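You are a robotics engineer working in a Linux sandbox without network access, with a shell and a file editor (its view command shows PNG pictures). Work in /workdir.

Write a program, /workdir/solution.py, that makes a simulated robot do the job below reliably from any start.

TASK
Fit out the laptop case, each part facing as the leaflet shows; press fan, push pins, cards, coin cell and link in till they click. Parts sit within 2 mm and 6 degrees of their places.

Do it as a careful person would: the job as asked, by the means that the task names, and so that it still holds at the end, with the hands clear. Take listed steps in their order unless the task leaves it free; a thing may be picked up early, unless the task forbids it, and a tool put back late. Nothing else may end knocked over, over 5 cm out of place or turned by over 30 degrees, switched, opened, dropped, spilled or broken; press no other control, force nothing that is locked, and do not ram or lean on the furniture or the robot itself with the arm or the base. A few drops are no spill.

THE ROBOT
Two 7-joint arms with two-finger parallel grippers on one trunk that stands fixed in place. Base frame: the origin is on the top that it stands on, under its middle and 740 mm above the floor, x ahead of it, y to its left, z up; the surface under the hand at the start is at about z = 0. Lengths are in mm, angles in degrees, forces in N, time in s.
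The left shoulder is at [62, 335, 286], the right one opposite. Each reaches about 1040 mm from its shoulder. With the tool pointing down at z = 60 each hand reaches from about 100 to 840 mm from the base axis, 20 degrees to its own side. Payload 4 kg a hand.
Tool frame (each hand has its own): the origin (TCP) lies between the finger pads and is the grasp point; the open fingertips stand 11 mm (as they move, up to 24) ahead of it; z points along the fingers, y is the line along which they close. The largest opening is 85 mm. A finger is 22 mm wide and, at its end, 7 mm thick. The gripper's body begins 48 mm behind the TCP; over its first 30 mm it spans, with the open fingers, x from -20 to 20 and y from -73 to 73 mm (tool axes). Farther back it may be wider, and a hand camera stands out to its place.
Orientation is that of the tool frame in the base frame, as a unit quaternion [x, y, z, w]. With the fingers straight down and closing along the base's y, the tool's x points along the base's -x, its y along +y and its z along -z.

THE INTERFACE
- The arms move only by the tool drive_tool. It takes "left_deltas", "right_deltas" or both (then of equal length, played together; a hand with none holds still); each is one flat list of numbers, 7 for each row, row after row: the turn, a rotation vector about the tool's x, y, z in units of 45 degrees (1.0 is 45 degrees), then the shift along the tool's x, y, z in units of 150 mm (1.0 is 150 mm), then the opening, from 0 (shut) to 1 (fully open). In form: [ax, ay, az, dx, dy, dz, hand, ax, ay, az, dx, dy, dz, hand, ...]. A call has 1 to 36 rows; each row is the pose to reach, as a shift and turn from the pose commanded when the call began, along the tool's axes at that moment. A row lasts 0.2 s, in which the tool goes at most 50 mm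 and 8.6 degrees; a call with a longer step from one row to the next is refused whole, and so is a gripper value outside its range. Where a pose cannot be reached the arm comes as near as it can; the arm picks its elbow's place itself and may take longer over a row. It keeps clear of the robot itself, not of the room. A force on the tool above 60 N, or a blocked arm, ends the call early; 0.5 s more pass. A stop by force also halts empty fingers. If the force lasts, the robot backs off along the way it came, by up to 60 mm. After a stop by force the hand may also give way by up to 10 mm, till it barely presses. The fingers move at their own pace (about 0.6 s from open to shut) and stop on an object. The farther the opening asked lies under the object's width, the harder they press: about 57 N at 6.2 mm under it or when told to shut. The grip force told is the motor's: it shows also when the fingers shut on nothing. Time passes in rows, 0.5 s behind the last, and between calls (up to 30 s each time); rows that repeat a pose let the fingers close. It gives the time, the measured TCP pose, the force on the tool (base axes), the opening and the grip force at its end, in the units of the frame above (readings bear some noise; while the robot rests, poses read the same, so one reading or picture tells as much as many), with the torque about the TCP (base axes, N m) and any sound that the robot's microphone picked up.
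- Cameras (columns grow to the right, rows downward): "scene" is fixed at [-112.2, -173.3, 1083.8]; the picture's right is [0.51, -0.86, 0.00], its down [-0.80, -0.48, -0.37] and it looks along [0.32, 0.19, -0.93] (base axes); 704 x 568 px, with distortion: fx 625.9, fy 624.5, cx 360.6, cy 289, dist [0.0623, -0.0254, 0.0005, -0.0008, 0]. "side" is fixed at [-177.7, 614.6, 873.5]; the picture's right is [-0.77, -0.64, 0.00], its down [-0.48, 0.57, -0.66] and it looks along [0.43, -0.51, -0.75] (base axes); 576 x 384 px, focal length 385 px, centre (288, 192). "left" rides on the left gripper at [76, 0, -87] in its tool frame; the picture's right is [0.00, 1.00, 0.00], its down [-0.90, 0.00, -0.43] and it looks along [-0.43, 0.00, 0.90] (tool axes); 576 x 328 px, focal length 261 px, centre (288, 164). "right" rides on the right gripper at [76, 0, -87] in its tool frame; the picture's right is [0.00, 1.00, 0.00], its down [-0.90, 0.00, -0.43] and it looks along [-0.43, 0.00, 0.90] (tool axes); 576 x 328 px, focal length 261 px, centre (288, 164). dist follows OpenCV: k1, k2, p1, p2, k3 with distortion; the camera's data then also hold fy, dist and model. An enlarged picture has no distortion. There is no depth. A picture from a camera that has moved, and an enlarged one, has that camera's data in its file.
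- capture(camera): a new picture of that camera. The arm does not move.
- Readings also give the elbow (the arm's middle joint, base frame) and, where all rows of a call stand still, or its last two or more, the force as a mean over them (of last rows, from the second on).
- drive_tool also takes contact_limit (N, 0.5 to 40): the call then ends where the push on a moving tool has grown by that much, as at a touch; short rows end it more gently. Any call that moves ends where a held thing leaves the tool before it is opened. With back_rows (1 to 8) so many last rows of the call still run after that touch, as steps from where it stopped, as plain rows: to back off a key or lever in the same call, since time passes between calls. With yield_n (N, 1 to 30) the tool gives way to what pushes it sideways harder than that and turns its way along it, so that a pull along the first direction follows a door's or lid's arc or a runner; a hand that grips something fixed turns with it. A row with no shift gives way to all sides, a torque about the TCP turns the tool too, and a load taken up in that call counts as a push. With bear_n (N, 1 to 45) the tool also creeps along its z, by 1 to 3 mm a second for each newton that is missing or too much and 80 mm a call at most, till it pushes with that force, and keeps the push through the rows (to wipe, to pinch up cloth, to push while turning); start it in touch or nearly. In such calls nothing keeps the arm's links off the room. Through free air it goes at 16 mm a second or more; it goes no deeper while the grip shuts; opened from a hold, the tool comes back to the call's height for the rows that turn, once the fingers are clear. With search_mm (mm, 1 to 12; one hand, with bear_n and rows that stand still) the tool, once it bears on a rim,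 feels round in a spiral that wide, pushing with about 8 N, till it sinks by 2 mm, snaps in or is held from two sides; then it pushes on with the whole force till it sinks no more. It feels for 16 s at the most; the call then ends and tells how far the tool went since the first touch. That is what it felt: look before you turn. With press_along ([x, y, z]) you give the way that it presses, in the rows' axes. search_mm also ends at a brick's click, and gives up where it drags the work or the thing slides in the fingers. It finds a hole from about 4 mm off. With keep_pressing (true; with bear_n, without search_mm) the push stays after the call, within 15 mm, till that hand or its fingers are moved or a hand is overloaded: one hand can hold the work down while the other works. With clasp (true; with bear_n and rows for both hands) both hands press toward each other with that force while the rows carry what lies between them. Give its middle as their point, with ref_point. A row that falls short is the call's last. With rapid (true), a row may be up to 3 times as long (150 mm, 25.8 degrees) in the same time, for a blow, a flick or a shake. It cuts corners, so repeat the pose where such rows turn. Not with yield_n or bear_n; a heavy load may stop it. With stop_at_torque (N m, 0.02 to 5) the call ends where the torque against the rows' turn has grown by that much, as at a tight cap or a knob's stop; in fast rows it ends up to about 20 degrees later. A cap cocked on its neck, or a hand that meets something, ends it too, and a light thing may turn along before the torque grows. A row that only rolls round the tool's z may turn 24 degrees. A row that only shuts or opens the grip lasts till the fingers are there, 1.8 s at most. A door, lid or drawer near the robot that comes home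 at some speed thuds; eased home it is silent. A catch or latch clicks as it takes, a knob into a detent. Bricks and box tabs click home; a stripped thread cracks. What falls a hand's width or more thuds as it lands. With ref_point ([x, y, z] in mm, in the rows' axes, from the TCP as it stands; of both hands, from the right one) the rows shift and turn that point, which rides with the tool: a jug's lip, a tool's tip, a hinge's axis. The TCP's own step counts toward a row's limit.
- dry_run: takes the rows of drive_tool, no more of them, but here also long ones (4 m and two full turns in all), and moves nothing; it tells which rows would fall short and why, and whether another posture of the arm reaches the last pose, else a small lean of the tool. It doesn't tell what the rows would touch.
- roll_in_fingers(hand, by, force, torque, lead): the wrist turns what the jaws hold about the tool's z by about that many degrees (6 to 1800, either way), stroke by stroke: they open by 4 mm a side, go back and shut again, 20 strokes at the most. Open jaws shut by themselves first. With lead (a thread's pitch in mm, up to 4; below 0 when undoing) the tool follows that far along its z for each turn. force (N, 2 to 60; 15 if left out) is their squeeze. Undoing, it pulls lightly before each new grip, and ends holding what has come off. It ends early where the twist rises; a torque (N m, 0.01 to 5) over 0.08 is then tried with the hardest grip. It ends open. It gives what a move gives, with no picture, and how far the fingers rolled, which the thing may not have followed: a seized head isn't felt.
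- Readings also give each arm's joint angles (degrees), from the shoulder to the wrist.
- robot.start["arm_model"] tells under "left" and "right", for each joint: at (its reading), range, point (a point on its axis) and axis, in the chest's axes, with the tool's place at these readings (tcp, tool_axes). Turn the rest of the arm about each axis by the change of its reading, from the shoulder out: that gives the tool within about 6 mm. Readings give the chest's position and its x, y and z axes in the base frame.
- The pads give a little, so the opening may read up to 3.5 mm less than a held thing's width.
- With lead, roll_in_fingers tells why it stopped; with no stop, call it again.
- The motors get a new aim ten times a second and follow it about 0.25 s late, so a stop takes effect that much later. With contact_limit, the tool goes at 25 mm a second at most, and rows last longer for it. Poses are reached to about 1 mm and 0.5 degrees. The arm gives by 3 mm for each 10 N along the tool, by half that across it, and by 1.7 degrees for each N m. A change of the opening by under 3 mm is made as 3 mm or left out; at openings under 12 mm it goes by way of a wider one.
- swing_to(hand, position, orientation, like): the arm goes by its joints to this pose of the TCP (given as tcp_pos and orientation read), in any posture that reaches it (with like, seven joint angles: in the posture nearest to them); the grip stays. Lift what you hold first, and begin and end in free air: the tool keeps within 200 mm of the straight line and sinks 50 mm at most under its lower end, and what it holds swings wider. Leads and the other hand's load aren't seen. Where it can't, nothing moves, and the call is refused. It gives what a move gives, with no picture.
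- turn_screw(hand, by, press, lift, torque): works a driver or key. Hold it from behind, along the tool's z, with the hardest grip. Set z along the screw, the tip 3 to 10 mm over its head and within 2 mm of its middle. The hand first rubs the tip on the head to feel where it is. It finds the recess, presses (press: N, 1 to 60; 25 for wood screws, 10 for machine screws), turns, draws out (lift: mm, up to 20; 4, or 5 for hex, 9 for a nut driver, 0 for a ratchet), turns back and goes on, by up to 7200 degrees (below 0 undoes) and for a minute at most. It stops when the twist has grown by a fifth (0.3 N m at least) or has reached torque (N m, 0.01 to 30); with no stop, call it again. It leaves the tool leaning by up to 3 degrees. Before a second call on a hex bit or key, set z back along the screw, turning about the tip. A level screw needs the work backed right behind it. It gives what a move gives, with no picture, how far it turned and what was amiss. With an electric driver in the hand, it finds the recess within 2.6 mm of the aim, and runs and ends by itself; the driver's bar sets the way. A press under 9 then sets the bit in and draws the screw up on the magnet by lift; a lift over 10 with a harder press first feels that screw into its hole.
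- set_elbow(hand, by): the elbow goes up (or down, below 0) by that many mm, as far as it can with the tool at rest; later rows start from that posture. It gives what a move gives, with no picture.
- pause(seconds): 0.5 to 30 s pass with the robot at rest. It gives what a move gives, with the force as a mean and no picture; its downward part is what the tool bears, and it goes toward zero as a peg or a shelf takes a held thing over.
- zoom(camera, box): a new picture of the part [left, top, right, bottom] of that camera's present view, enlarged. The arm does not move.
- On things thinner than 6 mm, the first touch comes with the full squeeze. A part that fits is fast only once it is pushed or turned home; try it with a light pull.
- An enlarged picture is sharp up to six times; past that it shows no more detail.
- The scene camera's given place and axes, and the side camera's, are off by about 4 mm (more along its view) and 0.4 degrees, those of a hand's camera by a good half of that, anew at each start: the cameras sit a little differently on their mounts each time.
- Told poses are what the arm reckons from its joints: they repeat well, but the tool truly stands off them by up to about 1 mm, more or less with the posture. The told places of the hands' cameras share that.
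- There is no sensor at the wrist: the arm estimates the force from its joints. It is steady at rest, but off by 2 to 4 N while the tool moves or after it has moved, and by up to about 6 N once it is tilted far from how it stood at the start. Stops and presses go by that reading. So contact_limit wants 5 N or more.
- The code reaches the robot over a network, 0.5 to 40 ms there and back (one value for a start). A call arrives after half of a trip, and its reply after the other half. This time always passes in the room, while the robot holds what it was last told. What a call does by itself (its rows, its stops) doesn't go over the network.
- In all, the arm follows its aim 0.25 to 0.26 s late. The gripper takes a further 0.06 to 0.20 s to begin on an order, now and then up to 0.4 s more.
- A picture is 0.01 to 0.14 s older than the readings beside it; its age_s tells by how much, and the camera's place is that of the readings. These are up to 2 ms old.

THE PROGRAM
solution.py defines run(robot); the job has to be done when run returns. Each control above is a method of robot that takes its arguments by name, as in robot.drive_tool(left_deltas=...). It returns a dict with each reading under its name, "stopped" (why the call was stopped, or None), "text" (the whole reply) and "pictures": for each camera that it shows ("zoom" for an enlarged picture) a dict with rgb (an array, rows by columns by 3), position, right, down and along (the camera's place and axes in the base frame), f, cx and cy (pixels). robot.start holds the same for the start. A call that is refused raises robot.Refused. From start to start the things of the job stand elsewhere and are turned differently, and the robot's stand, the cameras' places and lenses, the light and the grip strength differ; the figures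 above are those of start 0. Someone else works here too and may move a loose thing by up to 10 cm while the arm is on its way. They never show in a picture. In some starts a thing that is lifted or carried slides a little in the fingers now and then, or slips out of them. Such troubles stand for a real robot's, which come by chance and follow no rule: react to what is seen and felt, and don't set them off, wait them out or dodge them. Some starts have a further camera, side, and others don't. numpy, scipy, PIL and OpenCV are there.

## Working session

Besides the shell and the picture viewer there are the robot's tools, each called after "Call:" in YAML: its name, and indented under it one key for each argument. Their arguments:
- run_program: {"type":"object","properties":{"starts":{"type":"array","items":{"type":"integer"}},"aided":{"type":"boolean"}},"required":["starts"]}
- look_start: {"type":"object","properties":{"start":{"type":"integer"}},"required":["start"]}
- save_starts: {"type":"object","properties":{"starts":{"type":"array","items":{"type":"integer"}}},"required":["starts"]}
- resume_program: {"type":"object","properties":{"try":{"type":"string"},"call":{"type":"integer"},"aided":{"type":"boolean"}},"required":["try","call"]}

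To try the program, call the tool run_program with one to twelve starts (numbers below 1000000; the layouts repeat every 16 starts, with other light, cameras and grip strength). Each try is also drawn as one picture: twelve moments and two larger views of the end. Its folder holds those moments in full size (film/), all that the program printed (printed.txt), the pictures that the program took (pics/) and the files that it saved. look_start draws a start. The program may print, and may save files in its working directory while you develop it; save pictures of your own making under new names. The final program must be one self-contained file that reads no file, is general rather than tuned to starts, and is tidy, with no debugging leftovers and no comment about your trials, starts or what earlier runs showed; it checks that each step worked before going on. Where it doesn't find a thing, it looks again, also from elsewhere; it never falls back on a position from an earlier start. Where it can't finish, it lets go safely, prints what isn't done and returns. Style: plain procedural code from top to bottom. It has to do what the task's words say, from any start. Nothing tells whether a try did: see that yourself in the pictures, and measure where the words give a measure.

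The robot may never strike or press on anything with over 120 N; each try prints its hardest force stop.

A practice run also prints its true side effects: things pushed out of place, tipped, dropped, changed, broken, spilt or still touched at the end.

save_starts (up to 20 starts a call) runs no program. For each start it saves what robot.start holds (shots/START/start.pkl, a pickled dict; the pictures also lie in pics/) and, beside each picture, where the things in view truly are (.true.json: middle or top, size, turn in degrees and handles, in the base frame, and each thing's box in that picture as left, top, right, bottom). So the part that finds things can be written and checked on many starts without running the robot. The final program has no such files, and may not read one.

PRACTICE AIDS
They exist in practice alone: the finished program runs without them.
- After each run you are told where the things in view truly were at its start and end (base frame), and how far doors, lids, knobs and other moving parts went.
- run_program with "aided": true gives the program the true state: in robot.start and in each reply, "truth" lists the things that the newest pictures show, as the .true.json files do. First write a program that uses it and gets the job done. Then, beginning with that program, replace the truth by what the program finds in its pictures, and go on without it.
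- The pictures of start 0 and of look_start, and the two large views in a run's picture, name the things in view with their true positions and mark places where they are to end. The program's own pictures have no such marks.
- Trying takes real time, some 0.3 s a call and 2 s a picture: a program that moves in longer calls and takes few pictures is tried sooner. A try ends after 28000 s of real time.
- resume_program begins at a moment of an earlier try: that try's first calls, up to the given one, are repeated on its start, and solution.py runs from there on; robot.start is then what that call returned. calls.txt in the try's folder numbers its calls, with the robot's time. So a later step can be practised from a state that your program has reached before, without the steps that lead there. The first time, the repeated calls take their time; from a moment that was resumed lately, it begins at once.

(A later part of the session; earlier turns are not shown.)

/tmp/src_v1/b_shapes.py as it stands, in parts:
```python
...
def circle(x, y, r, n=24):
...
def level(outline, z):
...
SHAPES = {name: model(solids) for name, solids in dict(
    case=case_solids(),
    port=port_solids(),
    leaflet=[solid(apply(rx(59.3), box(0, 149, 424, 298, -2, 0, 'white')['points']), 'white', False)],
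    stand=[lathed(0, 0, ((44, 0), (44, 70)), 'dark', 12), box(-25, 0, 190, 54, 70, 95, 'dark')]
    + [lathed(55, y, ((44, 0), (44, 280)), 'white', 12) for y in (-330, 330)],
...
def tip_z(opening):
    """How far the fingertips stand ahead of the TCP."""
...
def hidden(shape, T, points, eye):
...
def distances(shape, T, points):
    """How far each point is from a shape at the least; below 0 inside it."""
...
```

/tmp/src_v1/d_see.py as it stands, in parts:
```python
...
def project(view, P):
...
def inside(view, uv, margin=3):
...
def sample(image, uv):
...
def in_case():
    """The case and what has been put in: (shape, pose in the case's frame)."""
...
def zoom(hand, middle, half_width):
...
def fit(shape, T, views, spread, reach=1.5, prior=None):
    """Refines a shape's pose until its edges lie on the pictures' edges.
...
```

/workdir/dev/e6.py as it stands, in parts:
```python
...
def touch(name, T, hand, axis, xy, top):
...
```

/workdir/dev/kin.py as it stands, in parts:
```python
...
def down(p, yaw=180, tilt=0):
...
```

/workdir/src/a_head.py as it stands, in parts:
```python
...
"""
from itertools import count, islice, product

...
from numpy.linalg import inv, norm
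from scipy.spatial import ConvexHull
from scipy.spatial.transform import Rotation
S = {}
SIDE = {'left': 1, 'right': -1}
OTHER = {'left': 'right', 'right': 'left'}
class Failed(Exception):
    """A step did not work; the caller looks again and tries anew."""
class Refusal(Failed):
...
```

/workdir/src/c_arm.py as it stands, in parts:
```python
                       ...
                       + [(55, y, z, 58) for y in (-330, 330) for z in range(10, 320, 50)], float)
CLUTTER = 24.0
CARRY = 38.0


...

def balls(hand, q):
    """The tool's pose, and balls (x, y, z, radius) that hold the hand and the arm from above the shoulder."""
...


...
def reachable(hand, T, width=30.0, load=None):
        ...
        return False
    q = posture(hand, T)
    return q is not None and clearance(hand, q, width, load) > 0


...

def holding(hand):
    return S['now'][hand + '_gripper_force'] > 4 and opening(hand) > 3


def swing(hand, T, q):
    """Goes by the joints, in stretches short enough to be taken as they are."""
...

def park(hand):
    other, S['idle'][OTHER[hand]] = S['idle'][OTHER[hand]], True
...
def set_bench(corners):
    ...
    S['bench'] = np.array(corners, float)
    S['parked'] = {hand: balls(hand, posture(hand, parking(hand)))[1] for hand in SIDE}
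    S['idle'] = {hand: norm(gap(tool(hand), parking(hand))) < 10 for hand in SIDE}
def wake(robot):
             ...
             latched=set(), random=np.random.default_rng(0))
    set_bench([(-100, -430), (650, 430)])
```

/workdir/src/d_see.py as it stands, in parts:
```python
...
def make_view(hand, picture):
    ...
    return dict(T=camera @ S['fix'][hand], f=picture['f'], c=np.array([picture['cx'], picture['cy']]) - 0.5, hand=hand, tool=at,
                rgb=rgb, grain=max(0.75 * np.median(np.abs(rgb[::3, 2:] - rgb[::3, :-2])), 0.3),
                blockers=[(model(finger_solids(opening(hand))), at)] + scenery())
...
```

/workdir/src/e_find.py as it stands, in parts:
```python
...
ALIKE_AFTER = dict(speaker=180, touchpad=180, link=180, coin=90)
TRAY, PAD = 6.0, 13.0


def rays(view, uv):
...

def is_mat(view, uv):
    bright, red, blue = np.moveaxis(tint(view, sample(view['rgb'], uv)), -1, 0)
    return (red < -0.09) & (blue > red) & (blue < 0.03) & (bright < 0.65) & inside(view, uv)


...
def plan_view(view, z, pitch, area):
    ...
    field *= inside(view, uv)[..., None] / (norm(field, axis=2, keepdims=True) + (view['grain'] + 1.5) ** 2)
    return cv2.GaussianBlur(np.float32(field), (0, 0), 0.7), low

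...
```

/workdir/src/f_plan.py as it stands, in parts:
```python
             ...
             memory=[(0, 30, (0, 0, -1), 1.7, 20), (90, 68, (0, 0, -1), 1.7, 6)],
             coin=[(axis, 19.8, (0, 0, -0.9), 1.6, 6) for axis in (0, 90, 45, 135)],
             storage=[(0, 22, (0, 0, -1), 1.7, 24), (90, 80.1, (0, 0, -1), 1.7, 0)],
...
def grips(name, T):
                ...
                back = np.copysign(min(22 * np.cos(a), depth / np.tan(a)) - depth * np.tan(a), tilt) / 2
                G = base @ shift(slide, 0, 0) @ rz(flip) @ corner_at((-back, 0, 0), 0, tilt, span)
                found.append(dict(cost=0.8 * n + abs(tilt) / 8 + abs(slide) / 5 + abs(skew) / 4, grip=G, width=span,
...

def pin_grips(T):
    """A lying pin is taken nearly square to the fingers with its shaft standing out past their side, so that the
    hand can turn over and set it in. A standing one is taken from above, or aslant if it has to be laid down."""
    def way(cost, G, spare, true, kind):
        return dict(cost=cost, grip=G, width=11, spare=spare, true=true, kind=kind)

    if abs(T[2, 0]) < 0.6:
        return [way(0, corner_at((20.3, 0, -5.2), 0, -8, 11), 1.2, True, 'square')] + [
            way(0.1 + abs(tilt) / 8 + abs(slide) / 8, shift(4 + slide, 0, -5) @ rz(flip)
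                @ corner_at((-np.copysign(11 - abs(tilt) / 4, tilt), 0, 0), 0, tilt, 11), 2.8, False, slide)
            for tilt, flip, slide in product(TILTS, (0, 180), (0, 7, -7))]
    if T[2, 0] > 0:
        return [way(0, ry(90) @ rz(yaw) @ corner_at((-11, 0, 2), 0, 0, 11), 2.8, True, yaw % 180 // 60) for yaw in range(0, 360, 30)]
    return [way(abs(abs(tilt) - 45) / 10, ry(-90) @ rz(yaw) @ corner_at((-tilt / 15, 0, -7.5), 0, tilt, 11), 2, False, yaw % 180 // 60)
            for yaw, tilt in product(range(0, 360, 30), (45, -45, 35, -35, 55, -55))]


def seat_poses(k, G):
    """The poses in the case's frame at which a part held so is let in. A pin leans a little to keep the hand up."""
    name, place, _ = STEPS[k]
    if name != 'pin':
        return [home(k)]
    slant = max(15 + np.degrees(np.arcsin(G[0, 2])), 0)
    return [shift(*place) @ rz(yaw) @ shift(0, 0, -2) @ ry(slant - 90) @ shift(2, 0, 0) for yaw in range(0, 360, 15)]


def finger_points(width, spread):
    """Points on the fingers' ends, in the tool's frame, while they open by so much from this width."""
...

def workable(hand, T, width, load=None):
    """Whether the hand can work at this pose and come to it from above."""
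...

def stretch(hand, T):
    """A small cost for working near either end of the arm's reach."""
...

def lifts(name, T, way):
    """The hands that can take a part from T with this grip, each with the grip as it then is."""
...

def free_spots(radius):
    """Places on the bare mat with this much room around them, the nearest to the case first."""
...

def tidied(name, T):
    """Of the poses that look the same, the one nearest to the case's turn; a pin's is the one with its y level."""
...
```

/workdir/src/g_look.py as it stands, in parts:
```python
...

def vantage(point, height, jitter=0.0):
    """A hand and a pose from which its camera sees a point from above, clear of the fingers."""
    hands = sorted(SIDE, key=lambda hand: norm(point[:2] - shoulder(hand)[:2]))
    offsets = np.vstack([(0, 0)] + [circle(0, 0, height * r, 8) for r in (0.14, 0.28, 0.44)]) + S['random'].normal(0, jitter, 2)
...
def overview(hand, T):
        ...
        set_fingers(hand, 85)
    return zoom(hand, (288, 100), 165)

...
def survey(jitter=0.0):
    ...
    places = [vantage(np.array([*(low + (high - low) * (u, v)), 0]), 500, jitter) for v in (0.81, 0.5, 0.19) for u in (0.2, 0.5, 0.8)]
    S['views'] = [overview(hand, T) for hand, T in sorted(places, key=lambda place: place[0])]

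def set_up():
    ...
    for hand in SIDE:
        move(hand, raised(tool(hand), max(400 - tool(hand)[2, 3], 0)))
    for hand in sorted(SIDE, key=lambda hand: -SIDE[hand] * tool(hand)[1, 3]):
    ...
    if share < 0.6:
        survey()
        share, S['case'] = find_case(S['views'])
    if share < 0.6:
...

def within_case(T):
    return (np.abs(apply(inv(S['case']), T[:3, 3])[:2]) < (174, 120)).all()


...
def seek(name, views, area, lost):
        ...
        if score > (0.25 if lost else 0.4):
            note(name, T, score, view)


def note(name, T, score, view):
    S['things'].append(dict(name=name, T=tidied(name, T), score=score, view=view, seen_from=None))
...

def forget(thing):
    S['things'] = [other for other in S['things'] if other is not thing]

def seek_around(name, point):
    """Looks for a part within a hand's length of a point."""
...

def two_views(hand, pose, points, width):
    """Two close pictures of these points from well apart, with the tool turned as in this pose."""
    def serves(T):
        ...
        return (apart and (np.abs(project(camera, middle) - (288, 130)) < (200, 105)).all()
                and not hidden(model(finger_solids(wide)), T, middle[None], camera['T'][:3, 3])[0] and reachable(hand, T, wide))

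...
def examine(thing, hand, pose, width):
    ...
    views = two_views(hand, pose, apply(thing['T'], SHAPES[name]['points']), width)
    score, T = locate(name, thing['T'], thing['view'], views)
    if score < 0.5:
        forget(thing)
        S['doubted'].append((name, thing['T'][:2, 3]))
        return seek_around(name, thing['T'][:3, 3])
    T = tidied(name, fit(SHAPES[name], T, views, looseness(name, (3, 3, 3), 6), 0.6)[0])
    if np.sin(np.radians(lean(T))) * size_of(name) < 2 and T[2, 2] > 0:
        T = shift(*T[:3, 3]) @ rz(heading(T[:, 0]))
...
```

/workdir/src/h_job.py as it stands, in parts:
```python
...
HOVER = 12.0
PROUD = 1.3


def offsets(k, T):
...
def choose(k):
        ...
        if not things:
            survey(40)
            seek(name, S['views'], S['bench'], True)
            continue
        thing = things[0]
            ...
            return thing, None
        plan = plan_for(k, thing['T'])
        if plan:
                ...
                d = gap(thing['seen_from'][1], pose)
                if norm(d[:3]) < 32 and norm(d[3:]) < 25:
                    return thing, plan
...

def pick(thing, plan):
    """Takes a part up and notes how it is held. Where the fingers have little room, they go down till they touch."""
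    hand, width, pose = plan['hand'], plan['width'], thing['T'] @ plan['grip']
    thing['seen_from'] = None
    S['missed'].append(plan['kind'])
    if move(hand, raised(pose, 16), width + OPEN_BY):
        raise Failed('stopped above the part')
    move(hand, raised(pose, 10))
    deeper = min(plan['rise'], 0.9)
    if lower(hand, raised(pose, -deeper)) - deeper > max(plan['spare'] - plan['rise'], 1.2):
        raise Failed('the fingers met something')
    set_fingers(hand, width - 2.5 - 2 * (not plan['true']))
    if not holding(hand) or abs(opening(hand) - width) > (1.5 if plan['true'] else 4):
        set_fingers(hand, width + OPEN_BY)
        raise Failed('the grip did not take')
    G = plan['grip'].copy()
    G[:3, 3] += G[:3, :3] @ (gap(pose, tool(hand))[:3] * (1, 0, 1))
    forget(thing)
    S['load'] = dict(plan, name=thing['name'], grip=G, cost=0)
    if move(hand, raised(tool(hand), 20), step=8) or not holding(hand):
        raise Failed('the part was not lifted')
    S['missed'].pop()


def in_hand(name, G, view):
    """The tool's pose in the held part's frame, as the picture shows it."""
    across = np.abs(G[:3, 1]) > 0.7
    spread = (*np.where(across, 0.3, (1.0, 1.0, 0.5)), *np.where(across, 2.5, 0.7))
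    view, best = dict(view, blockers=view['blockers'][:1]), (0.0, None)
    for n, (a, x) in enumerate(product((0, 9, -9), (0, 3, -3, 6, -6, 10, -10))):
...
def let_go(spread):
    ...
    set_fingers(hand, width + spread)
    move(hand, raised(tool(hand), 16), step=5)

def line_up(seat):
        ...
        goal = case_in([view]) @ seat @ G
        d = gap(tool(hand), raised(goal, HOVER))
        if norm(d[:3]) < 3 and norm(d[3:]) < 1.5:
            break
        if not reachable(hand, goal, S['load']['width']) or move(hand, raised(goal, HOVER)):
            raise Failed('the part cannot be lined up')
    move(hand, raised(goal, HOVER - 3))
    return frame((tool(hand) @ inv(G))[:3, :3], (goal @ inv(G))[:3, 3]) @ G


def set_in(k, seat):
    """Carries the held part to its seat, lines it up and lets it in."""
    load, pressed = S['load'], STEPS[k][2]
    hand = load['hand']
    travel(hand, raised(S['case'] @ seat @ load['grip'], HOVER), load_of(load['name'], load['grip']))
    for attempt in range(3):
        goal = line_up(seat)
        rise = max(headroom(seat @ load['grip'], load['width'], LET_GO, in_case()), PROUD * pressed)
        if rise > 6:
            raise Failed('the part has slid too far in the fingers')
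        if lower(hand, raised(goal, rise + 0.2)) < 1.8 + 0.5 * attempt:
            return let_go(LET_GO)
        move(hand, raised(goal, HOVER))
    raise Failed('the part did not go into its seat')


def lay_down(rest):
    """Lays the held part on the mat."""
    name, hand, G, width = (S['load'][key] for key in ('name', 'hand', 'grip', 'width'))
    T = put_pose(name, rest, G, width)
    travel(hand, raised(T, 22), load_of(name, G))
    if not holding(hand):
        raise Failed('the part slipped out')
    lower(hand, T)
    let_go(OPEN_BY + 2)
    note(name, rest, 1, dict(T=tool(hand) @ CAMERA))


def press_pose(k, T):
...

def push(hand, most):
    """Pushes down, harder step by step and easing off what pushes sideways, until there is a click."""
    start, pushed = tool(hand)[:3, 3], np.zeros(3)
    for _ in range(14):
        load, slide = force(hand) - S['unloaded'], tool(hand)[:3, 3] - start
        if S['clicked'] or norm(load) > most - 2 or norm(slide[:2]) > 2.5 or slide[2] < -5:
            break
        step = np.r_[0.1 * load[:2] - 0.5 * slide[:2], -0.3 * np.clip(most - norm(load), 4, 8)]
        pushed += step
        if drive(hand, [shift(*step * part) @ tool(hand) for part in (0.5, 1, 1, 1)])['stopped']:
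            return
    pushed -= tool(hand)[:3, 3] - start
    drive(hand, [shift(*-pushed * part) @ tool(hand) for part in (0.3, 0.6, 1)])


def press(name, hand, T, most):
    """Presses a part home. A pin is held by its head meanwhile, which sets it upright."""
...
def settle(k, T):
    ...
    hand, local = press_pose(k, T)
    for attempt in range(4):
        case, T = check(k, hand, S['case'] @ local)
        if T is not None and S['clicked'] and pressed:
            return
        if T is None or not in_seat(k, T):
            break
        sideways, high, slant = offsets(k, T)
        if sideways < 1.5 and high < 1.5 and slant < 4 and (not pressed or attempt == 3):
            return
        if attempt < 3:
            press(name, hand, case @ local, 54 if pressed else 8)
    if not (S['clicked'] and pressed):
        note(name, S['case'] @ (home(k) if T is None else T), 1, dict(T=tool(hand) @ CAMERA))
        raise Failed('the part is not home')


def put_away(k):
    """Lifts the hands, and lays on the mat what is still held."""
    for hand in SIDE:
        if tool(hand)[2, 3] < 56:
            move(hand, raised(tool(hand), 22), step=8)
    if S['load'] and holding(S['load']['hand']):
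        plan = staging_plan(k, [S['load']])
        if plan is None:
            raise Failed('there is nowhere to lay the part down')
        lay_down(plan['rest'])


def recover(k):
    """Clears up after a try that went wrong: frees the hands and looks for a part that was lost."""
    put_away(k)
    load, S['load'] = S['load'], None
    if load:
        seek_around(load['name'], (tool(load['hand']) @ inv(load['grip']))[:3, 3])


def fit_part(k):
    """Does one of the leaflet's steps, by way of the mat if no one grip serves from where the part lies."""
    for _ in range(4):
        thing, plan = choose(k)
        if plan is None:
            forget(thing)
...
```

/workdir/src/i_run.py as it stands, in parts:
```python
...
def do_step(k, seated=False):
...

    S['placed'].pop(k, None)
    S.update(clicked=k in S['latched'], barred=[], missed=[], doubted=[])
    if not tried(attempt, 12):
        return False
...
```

```bash
cd /workdir; rm -rf /tmp/src_v2; cp -r src /tmp/src_v2; python3 - <<'E'
import re
def sub(path, old, new, n=1):
    s=open(path).read(); assert s.count(old)>=1, (path, old); open(path,'w').write(s.replace(old,new) if n==0 else s.replace(old,new,n))
def between(path, a, b, new):
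    s=open(path).read(); i=s.index(a); j=s.index(b,i) if b else len(s); open(path,'w').write(s[:i]+new+s[j:])
open('/workdir/dev/ed.py','w').write('''def sub(path, old, new):
    path='/workdir/'+path; s=open(path).read(); assert s.count(old)==1, (path, s.count(old), old); open(path,'w').write(s.replace(old,new))
def between(path, a, b, new):
    path='/workdir/'+path; s=open(path).read(); i=s.index(a); j=s.index(b,i+1) if b else len(s); open(path,'w').write(s[:i]+new+s[j:])
''')
sub('src/a_head.py','from itertools import count, islice, product','from itertools import islice, product')
sub('src/a_head.py','from scipy.spatial import ConvexHull','from scipy.sparse.csgraph import dijkstra\nfrom scipy.spatial import ConvexHull')
p='src/c_arm.py'
sub(p,'''CLUTTER = 24.0
CARRY = 38.0
''','''CLUTTER = 31.0
NOTHING = np.zeros((0, 3))
''')
between(p,'def balls(','def holding(','''def hand_balls(T, width=30.0, load=NOTHING):
    """Balls (x, y, z, radius) that hold the hand's body, then the fingers, then the corners of what they hold."""
    fingers = [(x, y * (width / 2 + 3), z, 5) for x in (-7, 7) for y in (-1, 1) for z in (tip_z(width) - 5, -10)]
    local = np.r_[HAND_BALLS, fingers, level(load, 0)]
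    return np.c_[apply(T, local[:, :3]), local[:, 3]]


def arm_balls(hand, q, width=30.0, load=NOTHING):
    """Balls that hold the arm from above the shoulder, and then those of the hand."""
    T, points, _ = forward(hand, q)
    links = np.r_[np.linspace(points[1], points[3], 7)[4:], np.linspace(points[3], points[5], 6)[1:],
                  np.linspace(points[5], points[6], 4)[1:3]]
    return np.r_[level(links, 50), hand_balls(T, width, load)]


def bottom(balls):
    return (balls[:, 2] - balls[:, 3]).min()


def room_for(hand, balls):
    """The least room between these balls and the walls, the leaflet, the robot's stand and the parked arm."""
    P, r = balls[:, :3], balls[:, 3]
    other_base = [(55, -330 * SIDE[hand], z, 70 + 20 * (z > 200)) for z in range(10, 320, 50)]
    fixed = np.r_[STAND_BALLS + (0, 0, 0, 6), other_base, S['parked'][OTHER[hand]] + (0, 0, 0, 25)]
    room = [(norm(P[:, None] - fixed[:, :3], axis=2) - fixed[:, 3]).min(1),
            S['bench'][1, 0] - P[:, 0], P[:, 1] - S['bench'][0, 1] + 30, S['bench'][1, 1] + 30 - P[:, 1]]
    if S['leaflet'] is not None:
        x, y, z = apply(inv(S['leaflet']), P).T
        room.append(np.max([np.abs(x) - 212, -y, 0.51 * z - 0.86 * y, z - 258], axis=0) - 4)
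    return (np.min(room, axis=0) - r).min()


def reachable(hand, poses, width=30.0, load=NOTHING, room=0.0):
    """Whether the arm has room at all these poses and takes them in one and the same way."""
    postures = []
    for T in poses:
        q = posture(hand, T)
        if q is None or any(hand == other and norm(gap(T, U)[:3]) < 70 and norm(gap(T, U)[3:]) < 35 for other, U in S['barred']):
            return False
        balls = arm_balls(hand, q, width, load)
        if room_for(hand, balls) < room or bottom(balls[:len(balls) - len(load) - 8]) < 14:
            return False
        postures.append(q)
    return np.ptp(postures, axis=0).max() < 75


def drive(hand, poses, grip=None, **options):
    """Plays poses as rows of one call; grip is the opening to ask for, in mm. Tells why it was stopped, if it was."""
    S['grip'][hand] = S['grip'][hand] if grip is None else float(np.clip(grip / 85, 0, 1))
    steps = [gap(aim(hand), pose).round(4) for pose in poses]
    rows = [float(v) for d in steps for v in (*(d[3:] / 45), *(d[:3] / 150), S['grip'][hand])]
    act('drive_tool', **{hand + '_deltas': rows}, **options)
    note_aim(hand, poses[-1])
    return S['now']['stopped']


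def aim(hand):
    """The pose that the hand was last told to take; rows count from it."""
    return S['aim'][hand]


def note_aim(hand, T):
    given_up = S['now']['stopped'] or 'now the measured' in S['now']['text']
    S['aim'][hand] = tool(hand) if given_up else T


def move(hand, T, grip=None, step=30.0, **options):
    """Goes straight to a pose."""
    A = aim(hand)
    d = gap(A, T)
    n = int(np.clip(max(norm(d[:3]) / step, norm(d[3:]) / 6) + 1, 1, 35))
    return drive(hand, [A @ nudge(d * min(k / n, 1)) for k in range(1, n + 2)], grip, **options)


def set_fingers(hand, width):
    drive(hand, [aim(hand)] * 4, width)


''')
between(p,'def swing(','def park(','''def sweep(one, other):
    """The largest turn of a joint between two postures; the last joint counts less."""
    return (np.abs(other - one) * (1, 1, 1, 1, 1, 1, 0.4)).max(-1)


def swing(hand, T, q):
    """Goes by the joints, in stretches short enough to be taken as they are."""
    stretches = np.linspace(joints(hand), q, int(sweep(joints(hand), q) / 50) + 2)
    for before, like in zip(stretches, stretches[1:]):
        if sweep(joints(hand), before) > 8:
            raise Refusal('the arm took another posture')
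        pose = T if sweep(like, q) < 0.01 else forward(hand, like)[0]
        act('swing_to', hand=hand, position=pose[:3, 3].tolist(), like=like.tolist(),
            orientation=Rotation.from_matrix(pose[:3, :3]).as_quat().tolist())
        note_aim(hand, pose)
        if S['now']['stopped']:
            raise Failed('stopped on the way')


def lifted(hand, T, load):
    """A pose raised until the hand and its load pass over all that lies on the bench."""
    return raised(T, max(CLUTTER + 4 - bottom(hand_balls(T, opening(hand), load)), 0))


def stations(hand, end, load):
    """Poses through which a way to a pose may lead: at places between, turned in ways between, low and high."""
    start, middle = tool(hand), shoulder(hand) * (1, 1, 0)
    turns = [forward(hand, q)[0] for q in np.linspace(joints(hand), posture(hand, end), 4)]
    turns += [pointing(heading(T[:, 1]) + 90) for T in (start, end)]
    places = [*np.linspace(start[:3, 3], end[:3, 3], 4), middle + (230, -130 * SIDE[hand], 0), middle + (200, -270 * SIDE[hand], 0)]
    return [parking(hand)] + [raised(lifted(hand, frame(T[:3, :3], place), load), up)
                              for T, place, up in product(turns, places, (0, 15, 90, 260))]


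def toll(hand, one, other, load):
    """What a swing costs: its time, and more where there is little room or a load is carried high."""
    passed = [arm_balls(hand, q, opening(hand), load) for q in np.linspace(one, other, int(sweep(one, other) / 3) + 3)[1:]]
    room = min(room_for(hand, balls) for balls in passed)
    if room < 0 or min(map(bottom, passed)) < CLUTTER:
        return np.inf
    high = np.mean([bottom(balls[-len(load):]) - CLUTTER for balls in passed]) if len(load) else 0
    return (1.5 + sweep(one, other) / 25) * (1 + high / 20) + max(25 - room, 0) / 5


def route(hand, end, load, refused):
    """The cheapest clear way to a pose as a list of (pose, joint angles), or None. Swings are tried only as they come up."""
    stops = [(None, joints(hand)), (end, posture(hand, end))]
    if stops[1][1] is None:
        return None
    if not refused and toll(hand, stops[0][1], stops[1][1], load) < 4.5 + sweep(stops[0][1], stops[1][1]) / 20:
        return stops[1:]
    stops += [(T, posture(hand, T)) for T in stations(hand, end, load)]
    stops[2:] = [(T, q) for T, q in stops[2:] if q is not None and room_for(hand, arm_balls(hand, q, opening(hand), load)) > 0]
    Q = np.array([q for _, q in stops])
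    high = np.array([bottom(arm_balls(hand, q, 30, load)[-len(load):]) - CLUTTER if len(load) else 0 for q in Q]).clip(0)
    costs, tried_swings = (1.5 + sweep(Q[:, None], Q) / 25) * (1 + (high[:, None] + high) / 40), set()
    for one, other in refused:
        costs[np.ix_(sweep(Q, one) < 12, sweep(Q, other) < 12)] = np.inf
    while len(tried_swings) < 600:
        before, way = dijkstra(costs, indices=0, return_predecessors=True)[1], [1]
        while way[0] > 0:
            way.insert(0, before[way[0]])
        untried = [pair for pair in zip(way, way[1:]) if pair not in tried_swings]
        if way[0] < 0 or not untried:
            return None if way[0] < 0 else [stops[k] for k in way[1:]]
        for i, j in untried:
            costs[i, j] = toll(hand, Q[i], Q[j], load)
        tried_swings.update(untried)
    return None


def travel(hand, T, load=NOTHING):
    """Goes to a pose: up, across and down, with the other arm parked."""
    if not S['idle'][OTHER[hand]]:
        park(OTHER[hand])
    S['idle'][hand] = False
    start, refused = lifted(hand, aim(hand), load), []
    if start[2, 3] > aim(hand)[2, 3] + 1 and move(hand, start, step=12):
        raise Failed('stopped on the way up')
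    while True:
        way = route(hand, lifted(hand, T, load), load, refused) if len(refused) < 5 else None
        if way is None:
            S['barred'].append((hand, T))
            raise Failed('there is no clear way')
        try:
            for pose, q in way:
                swing(hand, pose, q)
                if sweep(joints(hand), q) > 8 and pose is not way[-1][0]:
                    raise Refusal('the arm took another posture')
            break
        except Refusal:
            refused.append((joints(hand), q))
    if norm(gap(aim(hand), T)) > 1 and move(hand, T, step=12):
        raise Failed('stopped on the way down')
    if norm(gap(tool(hand), T)) > 6:
        S['barred'].append((hand, T))
        raise Failed('the arm fell short')


def parking(hand):
    """A folded pose above the arm's base, turned as far outward as the walls allow."""
    for angle in (90, 70, 50, 30, 10, -10):
        T = shift(*shoulder(hand)) @ rz(SIDE[hand] * angle) @ shift(190, 0, 170) @ pointing(0)
        P = arm_balls(hand, posture(hand, T))
        if (SIDE[hand] * (P[:, 1] - S['bench'][int(hand == 'left'), 1]) + P[:, 3]).max() < 0:
            break
    return T


''')
sub(p,"balls(hand, posture(hand, parking(hand)))[1] for","arm_balls(hand, posture(hand, parking(hand))) for")
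sub(p,"    set_bench([(-100, -430), (650, 430)])","    S['aim'] = {hand: tool(hand) for hand in SIDE}\n    set_bench([(-100, -430), (650, 430)])")

p='src/e_find.py'
sub(p,'''    return cv2.GaussianBlur(np.float32(field), (0, 0), 0.7), low''','''    field *= sample(view['changed'], uv)[..., None]
    return cv2.GaussianBlur(np.float32(field), (0, 0), 0.7), low''')
sub(p,'''def is_mat(view, uv):
    bright, red, blue = np.moveaxis(tint(view, sample(view['rgb'], uv)), -1, 0)
    return (red < -0.09) & (blue > red) & (blue < 0.03) & (bright < 0.65) & inside(view, uv)
''','''def floor_level(view, uv):
    """How high the ground is at these pixels, going by its colour: the green mat, a pale tray or something else."""
    bright, red, blue = np.moveaxis(tint(view, sample(view['rgb'], uv)), -1, 0)
    mat = (red < -0.09) & (blue > red) & (blue < 0.03) & (bright < 0.65)
    return np.where(inside(view, uv), np.where(mat, 0, np.where(red < 0.09, TRAY, PAD)), np.inf)


def changes(old, new):
    """The surroundings of all that differs between two pictures from the same place, as a mask."""
    before, square = sample(old['rgb'], project(old, ground(new, PIXELS, 12))), np.ones((3, 3))
    before *= np.median((new['rgb'] + 1) / (before + 1))
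    excess = np.maximum(cv2.erode(before, square) - new['rgb'], new['rgb'] - cv2.dilate(before, square))
    differs = ((excess - 0.06 * before).max(2) > 4 + 4 * new['grain']) & inside(new, PIXELS)
    return cv2.dilate(np.float32(cv2.blur(np.float32(differs), (5, 5)) > 0.2), np.ones((9, 9)))
''')
sub(p,"TRAY, PAD = 6.0, 13.0\n","TRAY, PAD = 6.0, 13.0\nPIXELS = np.dstack(np.meshgrid(np.arange(576.0), np.arange(328.0)))\n")
sub('src/d_see.py',"rgb=rgb, grain=max(","rgb=rgb, changed=np.ones(rgb.shape[:2], np.float32), grain=max(")

p='src/f_plan.py'
sub(p,"coin=[(axis, 19.8, (0, 0, -0.9), 1.6, 6) for axis in (0, 90, 45, 135)]","coin=[(axis, 19.8, (0, 0, -1.6), 2.2, 4) for axis in (0, 90, 45, 135)]")
sub(p,'''                G = base @ shift(slide''','''                back *= 0.3 if name == 'coin' and tilt else 1
                G = base @ shift(slide''')
between(p,'def pin_grips(','def seat_poses(','''def pin_grips(T):
    """A lying pin is taken nearly square to the fingers with its shaft standing out past their side, so that the hand
    can turn over and set it in; else by its head, its shaft or its ends, to be laid where there is room for that.
    One that stands on its shaft is taken from above, and one that stands on its head aslant, to be laid down."""
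    def way(cost, G, width, spare, kind, true=False):
        return dict(cost=cost, grip=G, width=width, spare=spare, true=true, kind=kind)

    def over(tilt, z, width):
        return corner_at((-np.copysign(11 - abs(tilt) / 4, tilt), 0, z), 0, tilt, width)

    if T[2, 0] >= 0.6:
        return [way(0, ry(90) @ rz(yaw) @ over(0, 2, 11), 11, 2.8, yaw % 180 // 60, True) for yaw in range(0, 360, 30)]
    if T[2, 0] <= -0.6:
        return [way(abs(abs(tilt) - 45) / 10 + 2 * (width < 11), ry(-90) @ rz(yaw) @ corner_at((-tilt / 45, 0, z), 0, tilt, width),
                    width, spare, (width, yaw % 180 // 60))
                for yaw, tilt, (width, z, spare) in product(range(0, 360, 30), (45, -45, 35, -35, 55, -55), ((11, -7.5, 2), (4.1, 0.6, 1.2)))]
    found = [way(0, corner_at((20.3, 0, -5.2), 0, -8, 11), 11, 1.2, 'square', True)]
    for tilt, flip, slide in product(TILTS, (0, 180), (0, 7, -7)):
        cost = 0.1 + abs(tilt) / 8 + abs(slide) / 8
        found.append(way(cost, shift(4 + slide, 0, 0) @ rz(flip) @ over(tilt, -5, 11), 11, 2.8, ('head', slide)))
        found.append(way(cost + 2, shift(1.1, slide, 0) @ rz(flip + 90) @ over(tilt, -3, 13.8), 13.8, 1.8, ('ends', slide)))
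    for flip, tilt in ((0, 0.01), (0, 8), (0, 15), (180, -0.01), (180, -8), (180, -15)):
        found.append(way(2.5 + abs(tilt) / 8, shift(-1, 0, -2.4) @ rz(flip) @ corner_at((0, 0, 0), 0, -tilt, 4.1), 4.1, 1.7, 'shaft'))
    return found


''')
between(p,'def workable(','def stretch(','''def workable(hand, T, width, load=NOTHING, room=0.0):
    """Whether the hand can work at this pose and come to it from above."""
    return reachable(hand, (T, raised(T, 45)), width, load, room)


def ground_under(thing, points):
    """How high the ground is under points beside a part. A part on its pad has the tray around it."""
    low = lowest(thing['name'], thing['T'])
    if low > 10 or within_case(thing['T']):
        return np.full(len(points), min(low, TRAY))
    levels, spots = [], points * (1, 1, 0) + (0, 0, 3)
    for view in thing['views']:
        covered = [hidden(shape, T, spots + (*offset, 0), view['T'][:3, 3]) for offset in circle(0, 0, 1.3, 4)
                   for shape, T in ((SHAPES[thing['name']], raised(thing['T'], 1)), view['blockers'][0])]
        levels.append(np.where(np.any(covered, axis=0), np.inf, floor_level(view, project(view, spots)[None])[0]))
    levels = np.min(levels + [np.full(len(points), np.inf)], axis=0)
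    return np.where(levels > low + 3, np.nan_to_num(levels, posinf=low), low * (low < 3) + np.minimum(levels, low) * (low >= 3))


def pick_rise(thing, way, spread):
    """How far a grip has to be raised to keep the fingers off all else. What the part rests on may be touched,
    so the case counts as lying no higher than the part's lowest point allows."""
    name, T = thing['name'], thing['T']
    points = apply(T @ way['grip'], finger_points(way['width'], spread))
    rise = max((ground_under(thing, points) - points[:, 2]).max(), 0)
    others = [(SHAPES[other['name']], other['T']) for other in S['things']
              if other['score'] > 0.55 and norm(other['T'][:2, 3] - T[:2, 3]) > 9]
    sunk = max(distances(SHAPES['case'], S['case'], apply(T, SHAPES[name]['points'])).min(), -1.5)
    others += [(shape, raised(S['case'] @ U, min(sunk, 0))) for shape, U in in_case()]
    return rise + headroom(raised(T @ way['grip'], rise), way['width'], spread, others, way['spare'] - rise)


''')
between(p,'def lifts(','def free_spots(','''def lifts(thing, way):
    """The hands that can take a part with this grip, each with the grip as it then is. Where there is little room, the fingers open less."""
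    pose = thing['T'] @ way['grip']
    hands = [hand for hand in SIDE if workable(hand, pose, way['width'] + OPEN_BY)]
    for spread in (OPEN_BY, LET_GO + 0.5) if hands else ():
        rise = pick_rise(thing, way, spread)
        if rise < np.inf:
            return [dict(way, hand=hand, rise=rise, spread=spread, grip=inv(thing['T']) @ raised(pose, rise),
                         cost=way['cost'] + rise + stretch(hand, pose) + (OPEN_BY - spread) / 2) for hand in hands]
    return []


def way_in(k, hand, G, width, source):
    """The best pose at the seat for a part held so, for a hand that comes from a pose: (cost, pose in the case's frame)."""
    found, before = [(np.inf, None)], posture(hand, source) if source is not None else None
    for seat in seat_poses(k, G):
        T = S['case'] @ seat @ G
        if workable(hand, T, width, load_of(STEPS[k][0], G)):
            far = 0 if before is None else sweep(before, posture(hand, T)) / 200
            cramped = 1 - workable(hand, T, width, room=15)
            found.append((headroom(seat @ G, width, LET_GO, in_case(), 6) / 2 + stretch(hand, T) + far + cramped, seat))
    return min(found, key=lambda way: way[0])


def direct_plan(k, thing):
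    """The best way for one hand to take a part to its seat, or None."""
    best = dict(cost=12)
    for way in grips(thing['name'], thing['T']):
        if way['cost'] >= best['cost'] - 0.6:
            break
        for lift in lifts(thing, way) if way['true'] else []:
            extra, seat = way_in(k, lift['hand'], lift['grip'], lift['width'], thing['T'] @ lift['grip'])
            if lift['cost'] + extra < best['cost']:
                best = dict(lift, cost=lift['cost'] + extra, seat=seat)
    return best if 'seat' in best else None


''')
between(p,'def free_spots(','def tidied(','''def free_spots(radius, source):
    """Places on the bare mat with this much room around them, those on the shortest way from a point to the case first."""
    x, y = np.meshgrid(np.arange(*S['bench'][:, 0], 4), np.arange(*S['bench'][:, 1], 4))
    P = np.stack([x, y, 0 * x], -1)
    bare = cv2.medianBlur(np.uint8(np.any([floor_level(view, project(view, P)) == 0 for view in S['views']], axis=0)), 5)
    for thing in S['things']:
        bare[norm(P[..., :2] - thing['T'][:2, 3], axis=-1) < norm(SHAPES[thing['name']]['points'], axis=1).max()] = 0
    room = cv2.distanceTransform(np.pad(bare, 1), cv2.DIST_L2, 5)[1:-1, 1:-1] * 4
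    spots = P[::6, ::6][room[::6, ::6] > radius]
    return spots[np.argsort(norm(spots - S['case'][:3, 3], axis=1) + 0.6 * norm(spots - source, axis=1))]


def put_pose(name, rest, G, width):
    """The tool's pose that lays a part held so on the mat, with its closing line level. A pin that was
    taken standing is let go with its shaft still a little raised."""
    if name == 'pin':
        rest = rest @ ry(np.clip(np.degrees(np.arcsin(G[0, 2])) - 20, 0, 20)) @ rx(np.degrees(np.arctan2(-G[1, 2], -G[2, 2])))
    T = rest @ G
    level_out = frame(turn(unit(np.cross(T[:3, 1], (0, 0, 1))), -np.degrees(np.arcsin(T[2, 1]))))
    T = shift(*rest[:3, 3]) @ level_out @ shift(*-rest[:3, 3]) @ T
    return raised(T, 0.3 - apply(T, np.r_[finger_points(width, LET_GO), load_of(name, G)])[:, 2].min())


def staging_plan(k, ways_up, source):
    """A way to lay a part, held in one of these ways, on the mat where it can be taken anew for its seat, or None."""
    name = STEPS[k][0]
    stance = stances(name)[0][0]
    stance = stance @ ry(4.5) @ shift(0, 0, -1.2) if name == 'sink' else stance
    onward = [(way, hand) for way in [way for way in grips(name, stance) if way['true']][:24] for hand in SIDE
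              if way_in(k, hand, way['grip'], way['width'], None)[0] < np.inf]
    for room, spot in product((30, 0), free_spots(norm(SHAPES[name]['points'], axis=1).max() + 30, source) if ways_up else []):
        found = []
        for yaw in range(0, 360, 45):
            rest = shift(*spot) @ rz(yaw) @ stance
            later = next((way['cost'] + stretch(hand, rest @ way['grip']) for way, hand in onward if stretch(hand, rest @ way['grip']) < 0.4
                          and workable(hand, rest @ way['grip'], way['width'] + OPEN_BY, room=room)), None)
            for lift in ways_up if later is not None else []:
                T = put_pose(name, rest, lift['grip'], lift['width'])
                if workable(lift['hand'], T, lift['width'], load_of(name, lift['grip']), room):
                    found.append(dict(lift, cost=10 + lift['cost'] + later + stretch(lift['hand'], T), rest=rest))
                    break
        if found:
            return min(found, key=lambda plan: plan['cost'])
    return None


def plan_for(k, thing):
    """How to take a part: straight to its seat if one grip serves, else to the mat. None if no grip does."""
    ways_up = (lift for way in grips(thing['name'], thing['T']) for lift in lifts(thing, way))
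    return direct_plan(k, thing) or staging_plan(k, sorted(islice(ways_up, 16), key=lambda lift: lift['cost']), thing['T'][:3, 3])


''')

p='src/g_look.py'
sub(p,'''def vantage(point, height, jitter=0.0):
    """A hand and a pose from which its camera sees a point from above, clear of the fingers."""
    hands = sorted(SIDE, key=lambda hand: norm(point[:2] - shoulder(hand)[:2]))''','''def vantage(point, height, jitter=0.0, thrift=0.0):
    """A hand and a pose from which its camera sees a point from above, clear of the fingers.
    The nearer hand is taken; a parked one counts as farther by thrift."""
    hands = sorted(SIDE, key=lambda hand: norm(point[:2] - shoulder(hand)[:2]) + thrift * S['idle'][hand])''')
sub(p,'''                q = posture(hand, T)
                if q is not None and clearance(hand, q, 85, None, True) > 10:
''','''                if reachable(hand, [T], 85, room=15):
''')
sub(p,"    return zoom(hand, (288, 100), 165)","    return dict(zoom(hand, (288, 100), 165), pose=T)")
sub(p,"    S['views'] = [overview(hand, T) for hand, T in sorted(places, key=lambda place: place[0])]","    return [overview(hand, T) for hand, T in sorted(places, key=lambda place: place[0])]")
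sub(p,"        survey()\n        share,","        S['views'] = survey()\n        share,")
sub(p,"    survey()\n    S['leaflet']","    S['views'] = survey()\n    S['leaflet']")
sub(p,"move(hand, raised(tool(hand), max(400","move(hand, raised(aim(hand), max(400")
sub(p,'''def within_case(T):
    return (np.abs(apply(inv(S['case']), T[:3, 3])[:2]) < (174, 120)).all()
''','''def over_case(points):
    return (np.abs(apply(inv(S['case']), points)[..., :2]) < (174, 120)).all(-1)


def within_case(T):
    return over_case(T[:3, 3])
''')
sub(p,"note(name, T, score, view)\n\n\ndef note","note(name, T, score, [view])\n\n\ndef note")
between(p,'def note(','def forget(','''def note(name, T, score, views=()):
    """Notes where a part lies, and the pictures that show it there."""
    eye = views[-1]['T'] if views else raised(T, 200)
    S['things'].append(dict(name=name, T=tidied(name, T), score=score, views=views, eye=eye, seen_from=None))


''')
between(p,'def seek_around(','def two_views(','''def search(name, point):
    """Looks for a lost part wherever something has changed since the earlier pictures, beginning near a point.
    Only the newest picture of the case tells what has changed in it."""
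    def remoteness(old):
        return norm(ground(old, (288, 164), 0)[:2] - point[:2]) - 1000 * (old is S['before'] and over_case(point))

    def likely():
        return sum(thing['name'] == name and thing['score'] > 0.5 for thing in S['things'])

    S['things'] = [thing for thing in S['things'] if thing['name'] != name or thing['score'] > 0.6]
    known = likely()
    for old in sorted(S['views'] + [S['before']], key=remoteness):
        view = overview(old['hand'], old['pose'])
        view['changed'] = changes(old, view) * np.float32((old is S['before']) | ~over_case(ground(view, PIXELS, 12)))
        seek(name, [view], S['bench'], True)
        if likely() > known:
            return


''')
sub(p,"and reachable(hand, T, wide))","and reachable(hand, (T, last), wide))")
sub(p,"thing['view'], views)","dict(T=thing['eye']), views)")
sub(p,"return seek_around(name, thing['T'][:3, 3])","return search(name, thing['T'][:3, 3])")
between(p,"    if np.sin(np.radians(lean(T)))",None,'''    if name == 'pin' and T[2, 0] < -0.94:
        T = fit(SHAPES[name], shift(*T[:3, 3]) @ ry(90), views, (3, 3, 3, 0.01, 0.01, 0.01), 1.2)[0]
    elif np.sin(np.radians(lean(T))) * size_of(name) < 2 and T[2, 2] > 0:
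        T = shift(*T[:3, 3]) @ rz(heading(T[:, 0]))
    thing.update(T=T, score=1 + score, views=views, eye=views[1]['T'], seen_from=(hand, pose))
''')
sub(p,"if score < 0.5:\n","if score < (0.4 if name == 'pin' else 0.5):\n")

p='src/h_job.py'
sub(p,'''            survey(40)
            seek(name, S['views'], S['bench'], True)
''','''            seek(name, survey(40), S['bench'], True)
''')
sub(p,"plan = plan_for(k, thing['T'])","plan = plan_for(k, thing)")
sub(p,"if norm(d[:3]) < 32 and norm(d[3:]) < 25:","if norm(d[:3]) < 32 and norm(d[3:]) < 25 and reachable(plan['hand'], (aim(plan['hand']), pose), plan['width']):")
between(p,'def pick(','def in_hand(','''def pick(thing, plan):
    """Takes a part up and notes how it is held. Where the fingers have little room, they go down till they touch."""
    name, hand, width, pose = thing['name'], plan['hand'], plan['width'], thing['T'] @ plan['grip']
    thing['seen_from'] = None
    S['missed'].append(plan['kind'])
    if move(hand, raised(pose, 13), width + plan['spread'], step=15):
        raise Failed('stopped above the part')
    deeper = min(plan['rise'], 0.9)
    if lower(hand, raised(pose, -deeper)) - deeper > max(plan['spare'] - plan['rise'], 1.2):
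        raise Failed('the fingers met something')
    set_fingers(hand, width - SQUEEZE.get(name, 2.5 if plan['true'] else 4.5))
    if not holding(hand) or abs(opening(hand) - width) > (2 if plan['true'] else 4):
        set_fingers(hand, width + plan['spread'])
        raise Failed('the grip did not take')
    G = plan['grip'].copy()
    G[:3, 3] += G[:3, :3] @ (gap(pose, tool(hand))[:3] * (1, 0, 1))
    forget(thing)
    S['load'] = dict(plan, name=name, grip=G, width=opening(hand), cost=0, source=thing['T'])
    if move(hand, raised(aim(hand), 16), step=6) or not holding(hand):
        raise Failed('the part was not lifted')
    S['missed'].pop()


''')
sub(p,"PROUD = 1.3\n","PROUD = 1.3\nSQUEEZE = dict(port=4.2, pin=6.0)\n")
sub(p,'''    spread = (*np.where(across, 0.3, (1.0, 1.0, 0.5)), *np.where(across, 2.5, 0.7))
''','''    spread = (*np.where(across, 0.3, (1.0, 1.0, 0.5)), *np.where(across, 2.5, (0.7, 0.7, 8 if name == 'coin' else 0.7)))
''')
sub(p,"move(hand, raised(tool(hand), 16), step=5)","move(hand, raised(aim(hand), 14), step=5)")
between(p,"        d = gap(tool(hand), raised(goal, HOVER))",'def lay_down(','''        d = gap(tool(hand), raised(goal, HOVER))
        if not reachable(hand, (aim(hand), goal), S['load']['width']):
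            raise Failed('the part cannot be lined up')
        if move(hand, raised(goal, HOVER - 2), step=8):
            raise Failed('stopped above the seat')
        if norm(d[:3]) < 3 and norm(d[3:]) < 1.5:
            break
    return goal


def feel_in(hand, T):
    """Feels for the hole with the tip of what is held, which bears on its rim. Tells how far above a pose it ends."""
    drive(hand, [aim(hand)] * 3, bear_n=8, search_mm=3, press_along=(-aim(hand)[2, :3]).tolist())
    S['aim'][hand] = tool(hand)
    return tool(hand)[2, 3] - T[2, 3]


def set_in(k, seat):
    """Carries the held part to its seat, lines it up and lets it in."""
    load, pressed = S['load'], STEPS[k][2]
    hand = load['hand']
    travel(hand, raised(S['case'] @ seat @ load['grip'], HOVER), load_of(load['name'], load['grip']))
    for attempt in range(3):
        goal = line_up(seat)
        rise = max(headroom(seat @ load['grip'], load['width'] - 1, 0, in_case()), PROUD * pressed)
        if rise > 6:
            raise Failed('the part has slid too far in the fingers')
        short = lower(hand, raised(goal, rise + 0.2))
        if short > 1.8 and load['name'] == 'pin' and holding(hand):
            short = feel_in(hand, raised(goal, rise + 0.2))
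        if short < 1.8 + 0.5 * attempt:
            return let_go(LET_GO)
        move(hand, raised(goal, HOVER), step=8)
    raise Failed('the part did not go into its seat')


''')
sub(p,"    note(name, rest, 1, dict(T=tool(hand) @ CAMERA))","    note(name, rest, 1)")
sub(p,"home(k) if T is None else T), 1, dict(T=tool(hand) @ CAMERA))","home(k) if T is None else T), 1)")
between(p,'def push(','def press(','''def push(hand, most):
    """Pushes down, harder step by step and easing off what pushes sideways, until there is a click."""
    start, eased = tool(hand)[:3, 3], aim(hand)
    for _ in range(14):
        load, slide = force(hand) - S['unloaded'], tool(hand)[:3, 3] - start
        if S['clicked'] or norm(load) > most - 2 or norm(slide[:2]) > 2.5 or slide[2] < -5:
            break
        step = np.r_[0.1 * load[:2] - 0.5 * slide[:2], -0.3 * np.clip(most - norm(load), 4, 8)]
        if drive(hand, [shift(*step * part) @ aim(hand) for part in (0.5, 1, 1, 1)]):
            return
    move(hand, eased, step=4)


''')
between(p,"    for attempt in range(4):\n        case, T = check",'def put_away(','''    for attempt in range(4):
        case, T = check(k, hand, S['case'] @ local)
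        if T is None or not in_seat(k, T):
            break
        sideways, high, slant = offsets(k, T)
        if sideways < 1.5 and high < 1.5 and slant < 4 and (not pressed or attempt == 3):
            return
        if attempt < 3 and not (pressed and S['clicked']):
            press(name, hand, case @ local, 54 if pressed else 8)
        if pressed and S['clicked']:
            return
    if not (pressed and S['clicked']):
        note(name, S['case'] @ (home(k) if T is None else T), 1)
        raise Failed('the part is not home')


''')
between(p,'def put_away(','def fit_part(','''def put_away(k):
    """Lifts the hands, and lays on the mat what is still held."""
    for hand in SIDE:
        if tool(hand)[2, 3] < 52:
            move(hand, raised(aim(hand), 16), step=8)
    if S['load'] and holding(S['load']['hand']):
        plan = staging_plan(k, [S['load']], tool(S['load']['hand'])[:3, 3])
        if plan is None:
            raise Failed('there is nowhere to lay the part down')
        lay_down(plan['rest'])


def recover(k):
    """Clears up after a try that went wrong: frees the hands and looks for a part that was lost."""
    put_away(k)
    load, S['load'] = S['load'], None
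    if load:
        point = (tool(load['hand']) @ inv(load['grip']))[:3, 3]
        if norm(point[:2] - load['source'][:2, 3]) < 15:
            note(load['name'], load['source'], 2)
        else:
            search(load['name'], point)


''')
p='src/i_run.py'
sub(p,'''    S['placed'].pop(k, None)
''','''    def picture_case():
        S['before'] = overview(*vantage(S['case'][:3, 3], 370, thrift=1000))

    S['placed'].pop(k, None)
''')
sub(p,"    if not tried(attempt, 12):","    if not (tried(picture_case, 3) and tried(attempt, 10)):")
E
grep -n "is_mat\|clearance\|seek_around\|balls(" src/*.py | grep -v "arm_balls\|hand_balls"; grep -n "\['view'\]" src/*.py; cat src/*.py > /tmp/s.py; python3 -m pyflakes /tmp/s.py 2>&1 | head
```

```text
python3.13: No module named pyflakes
```

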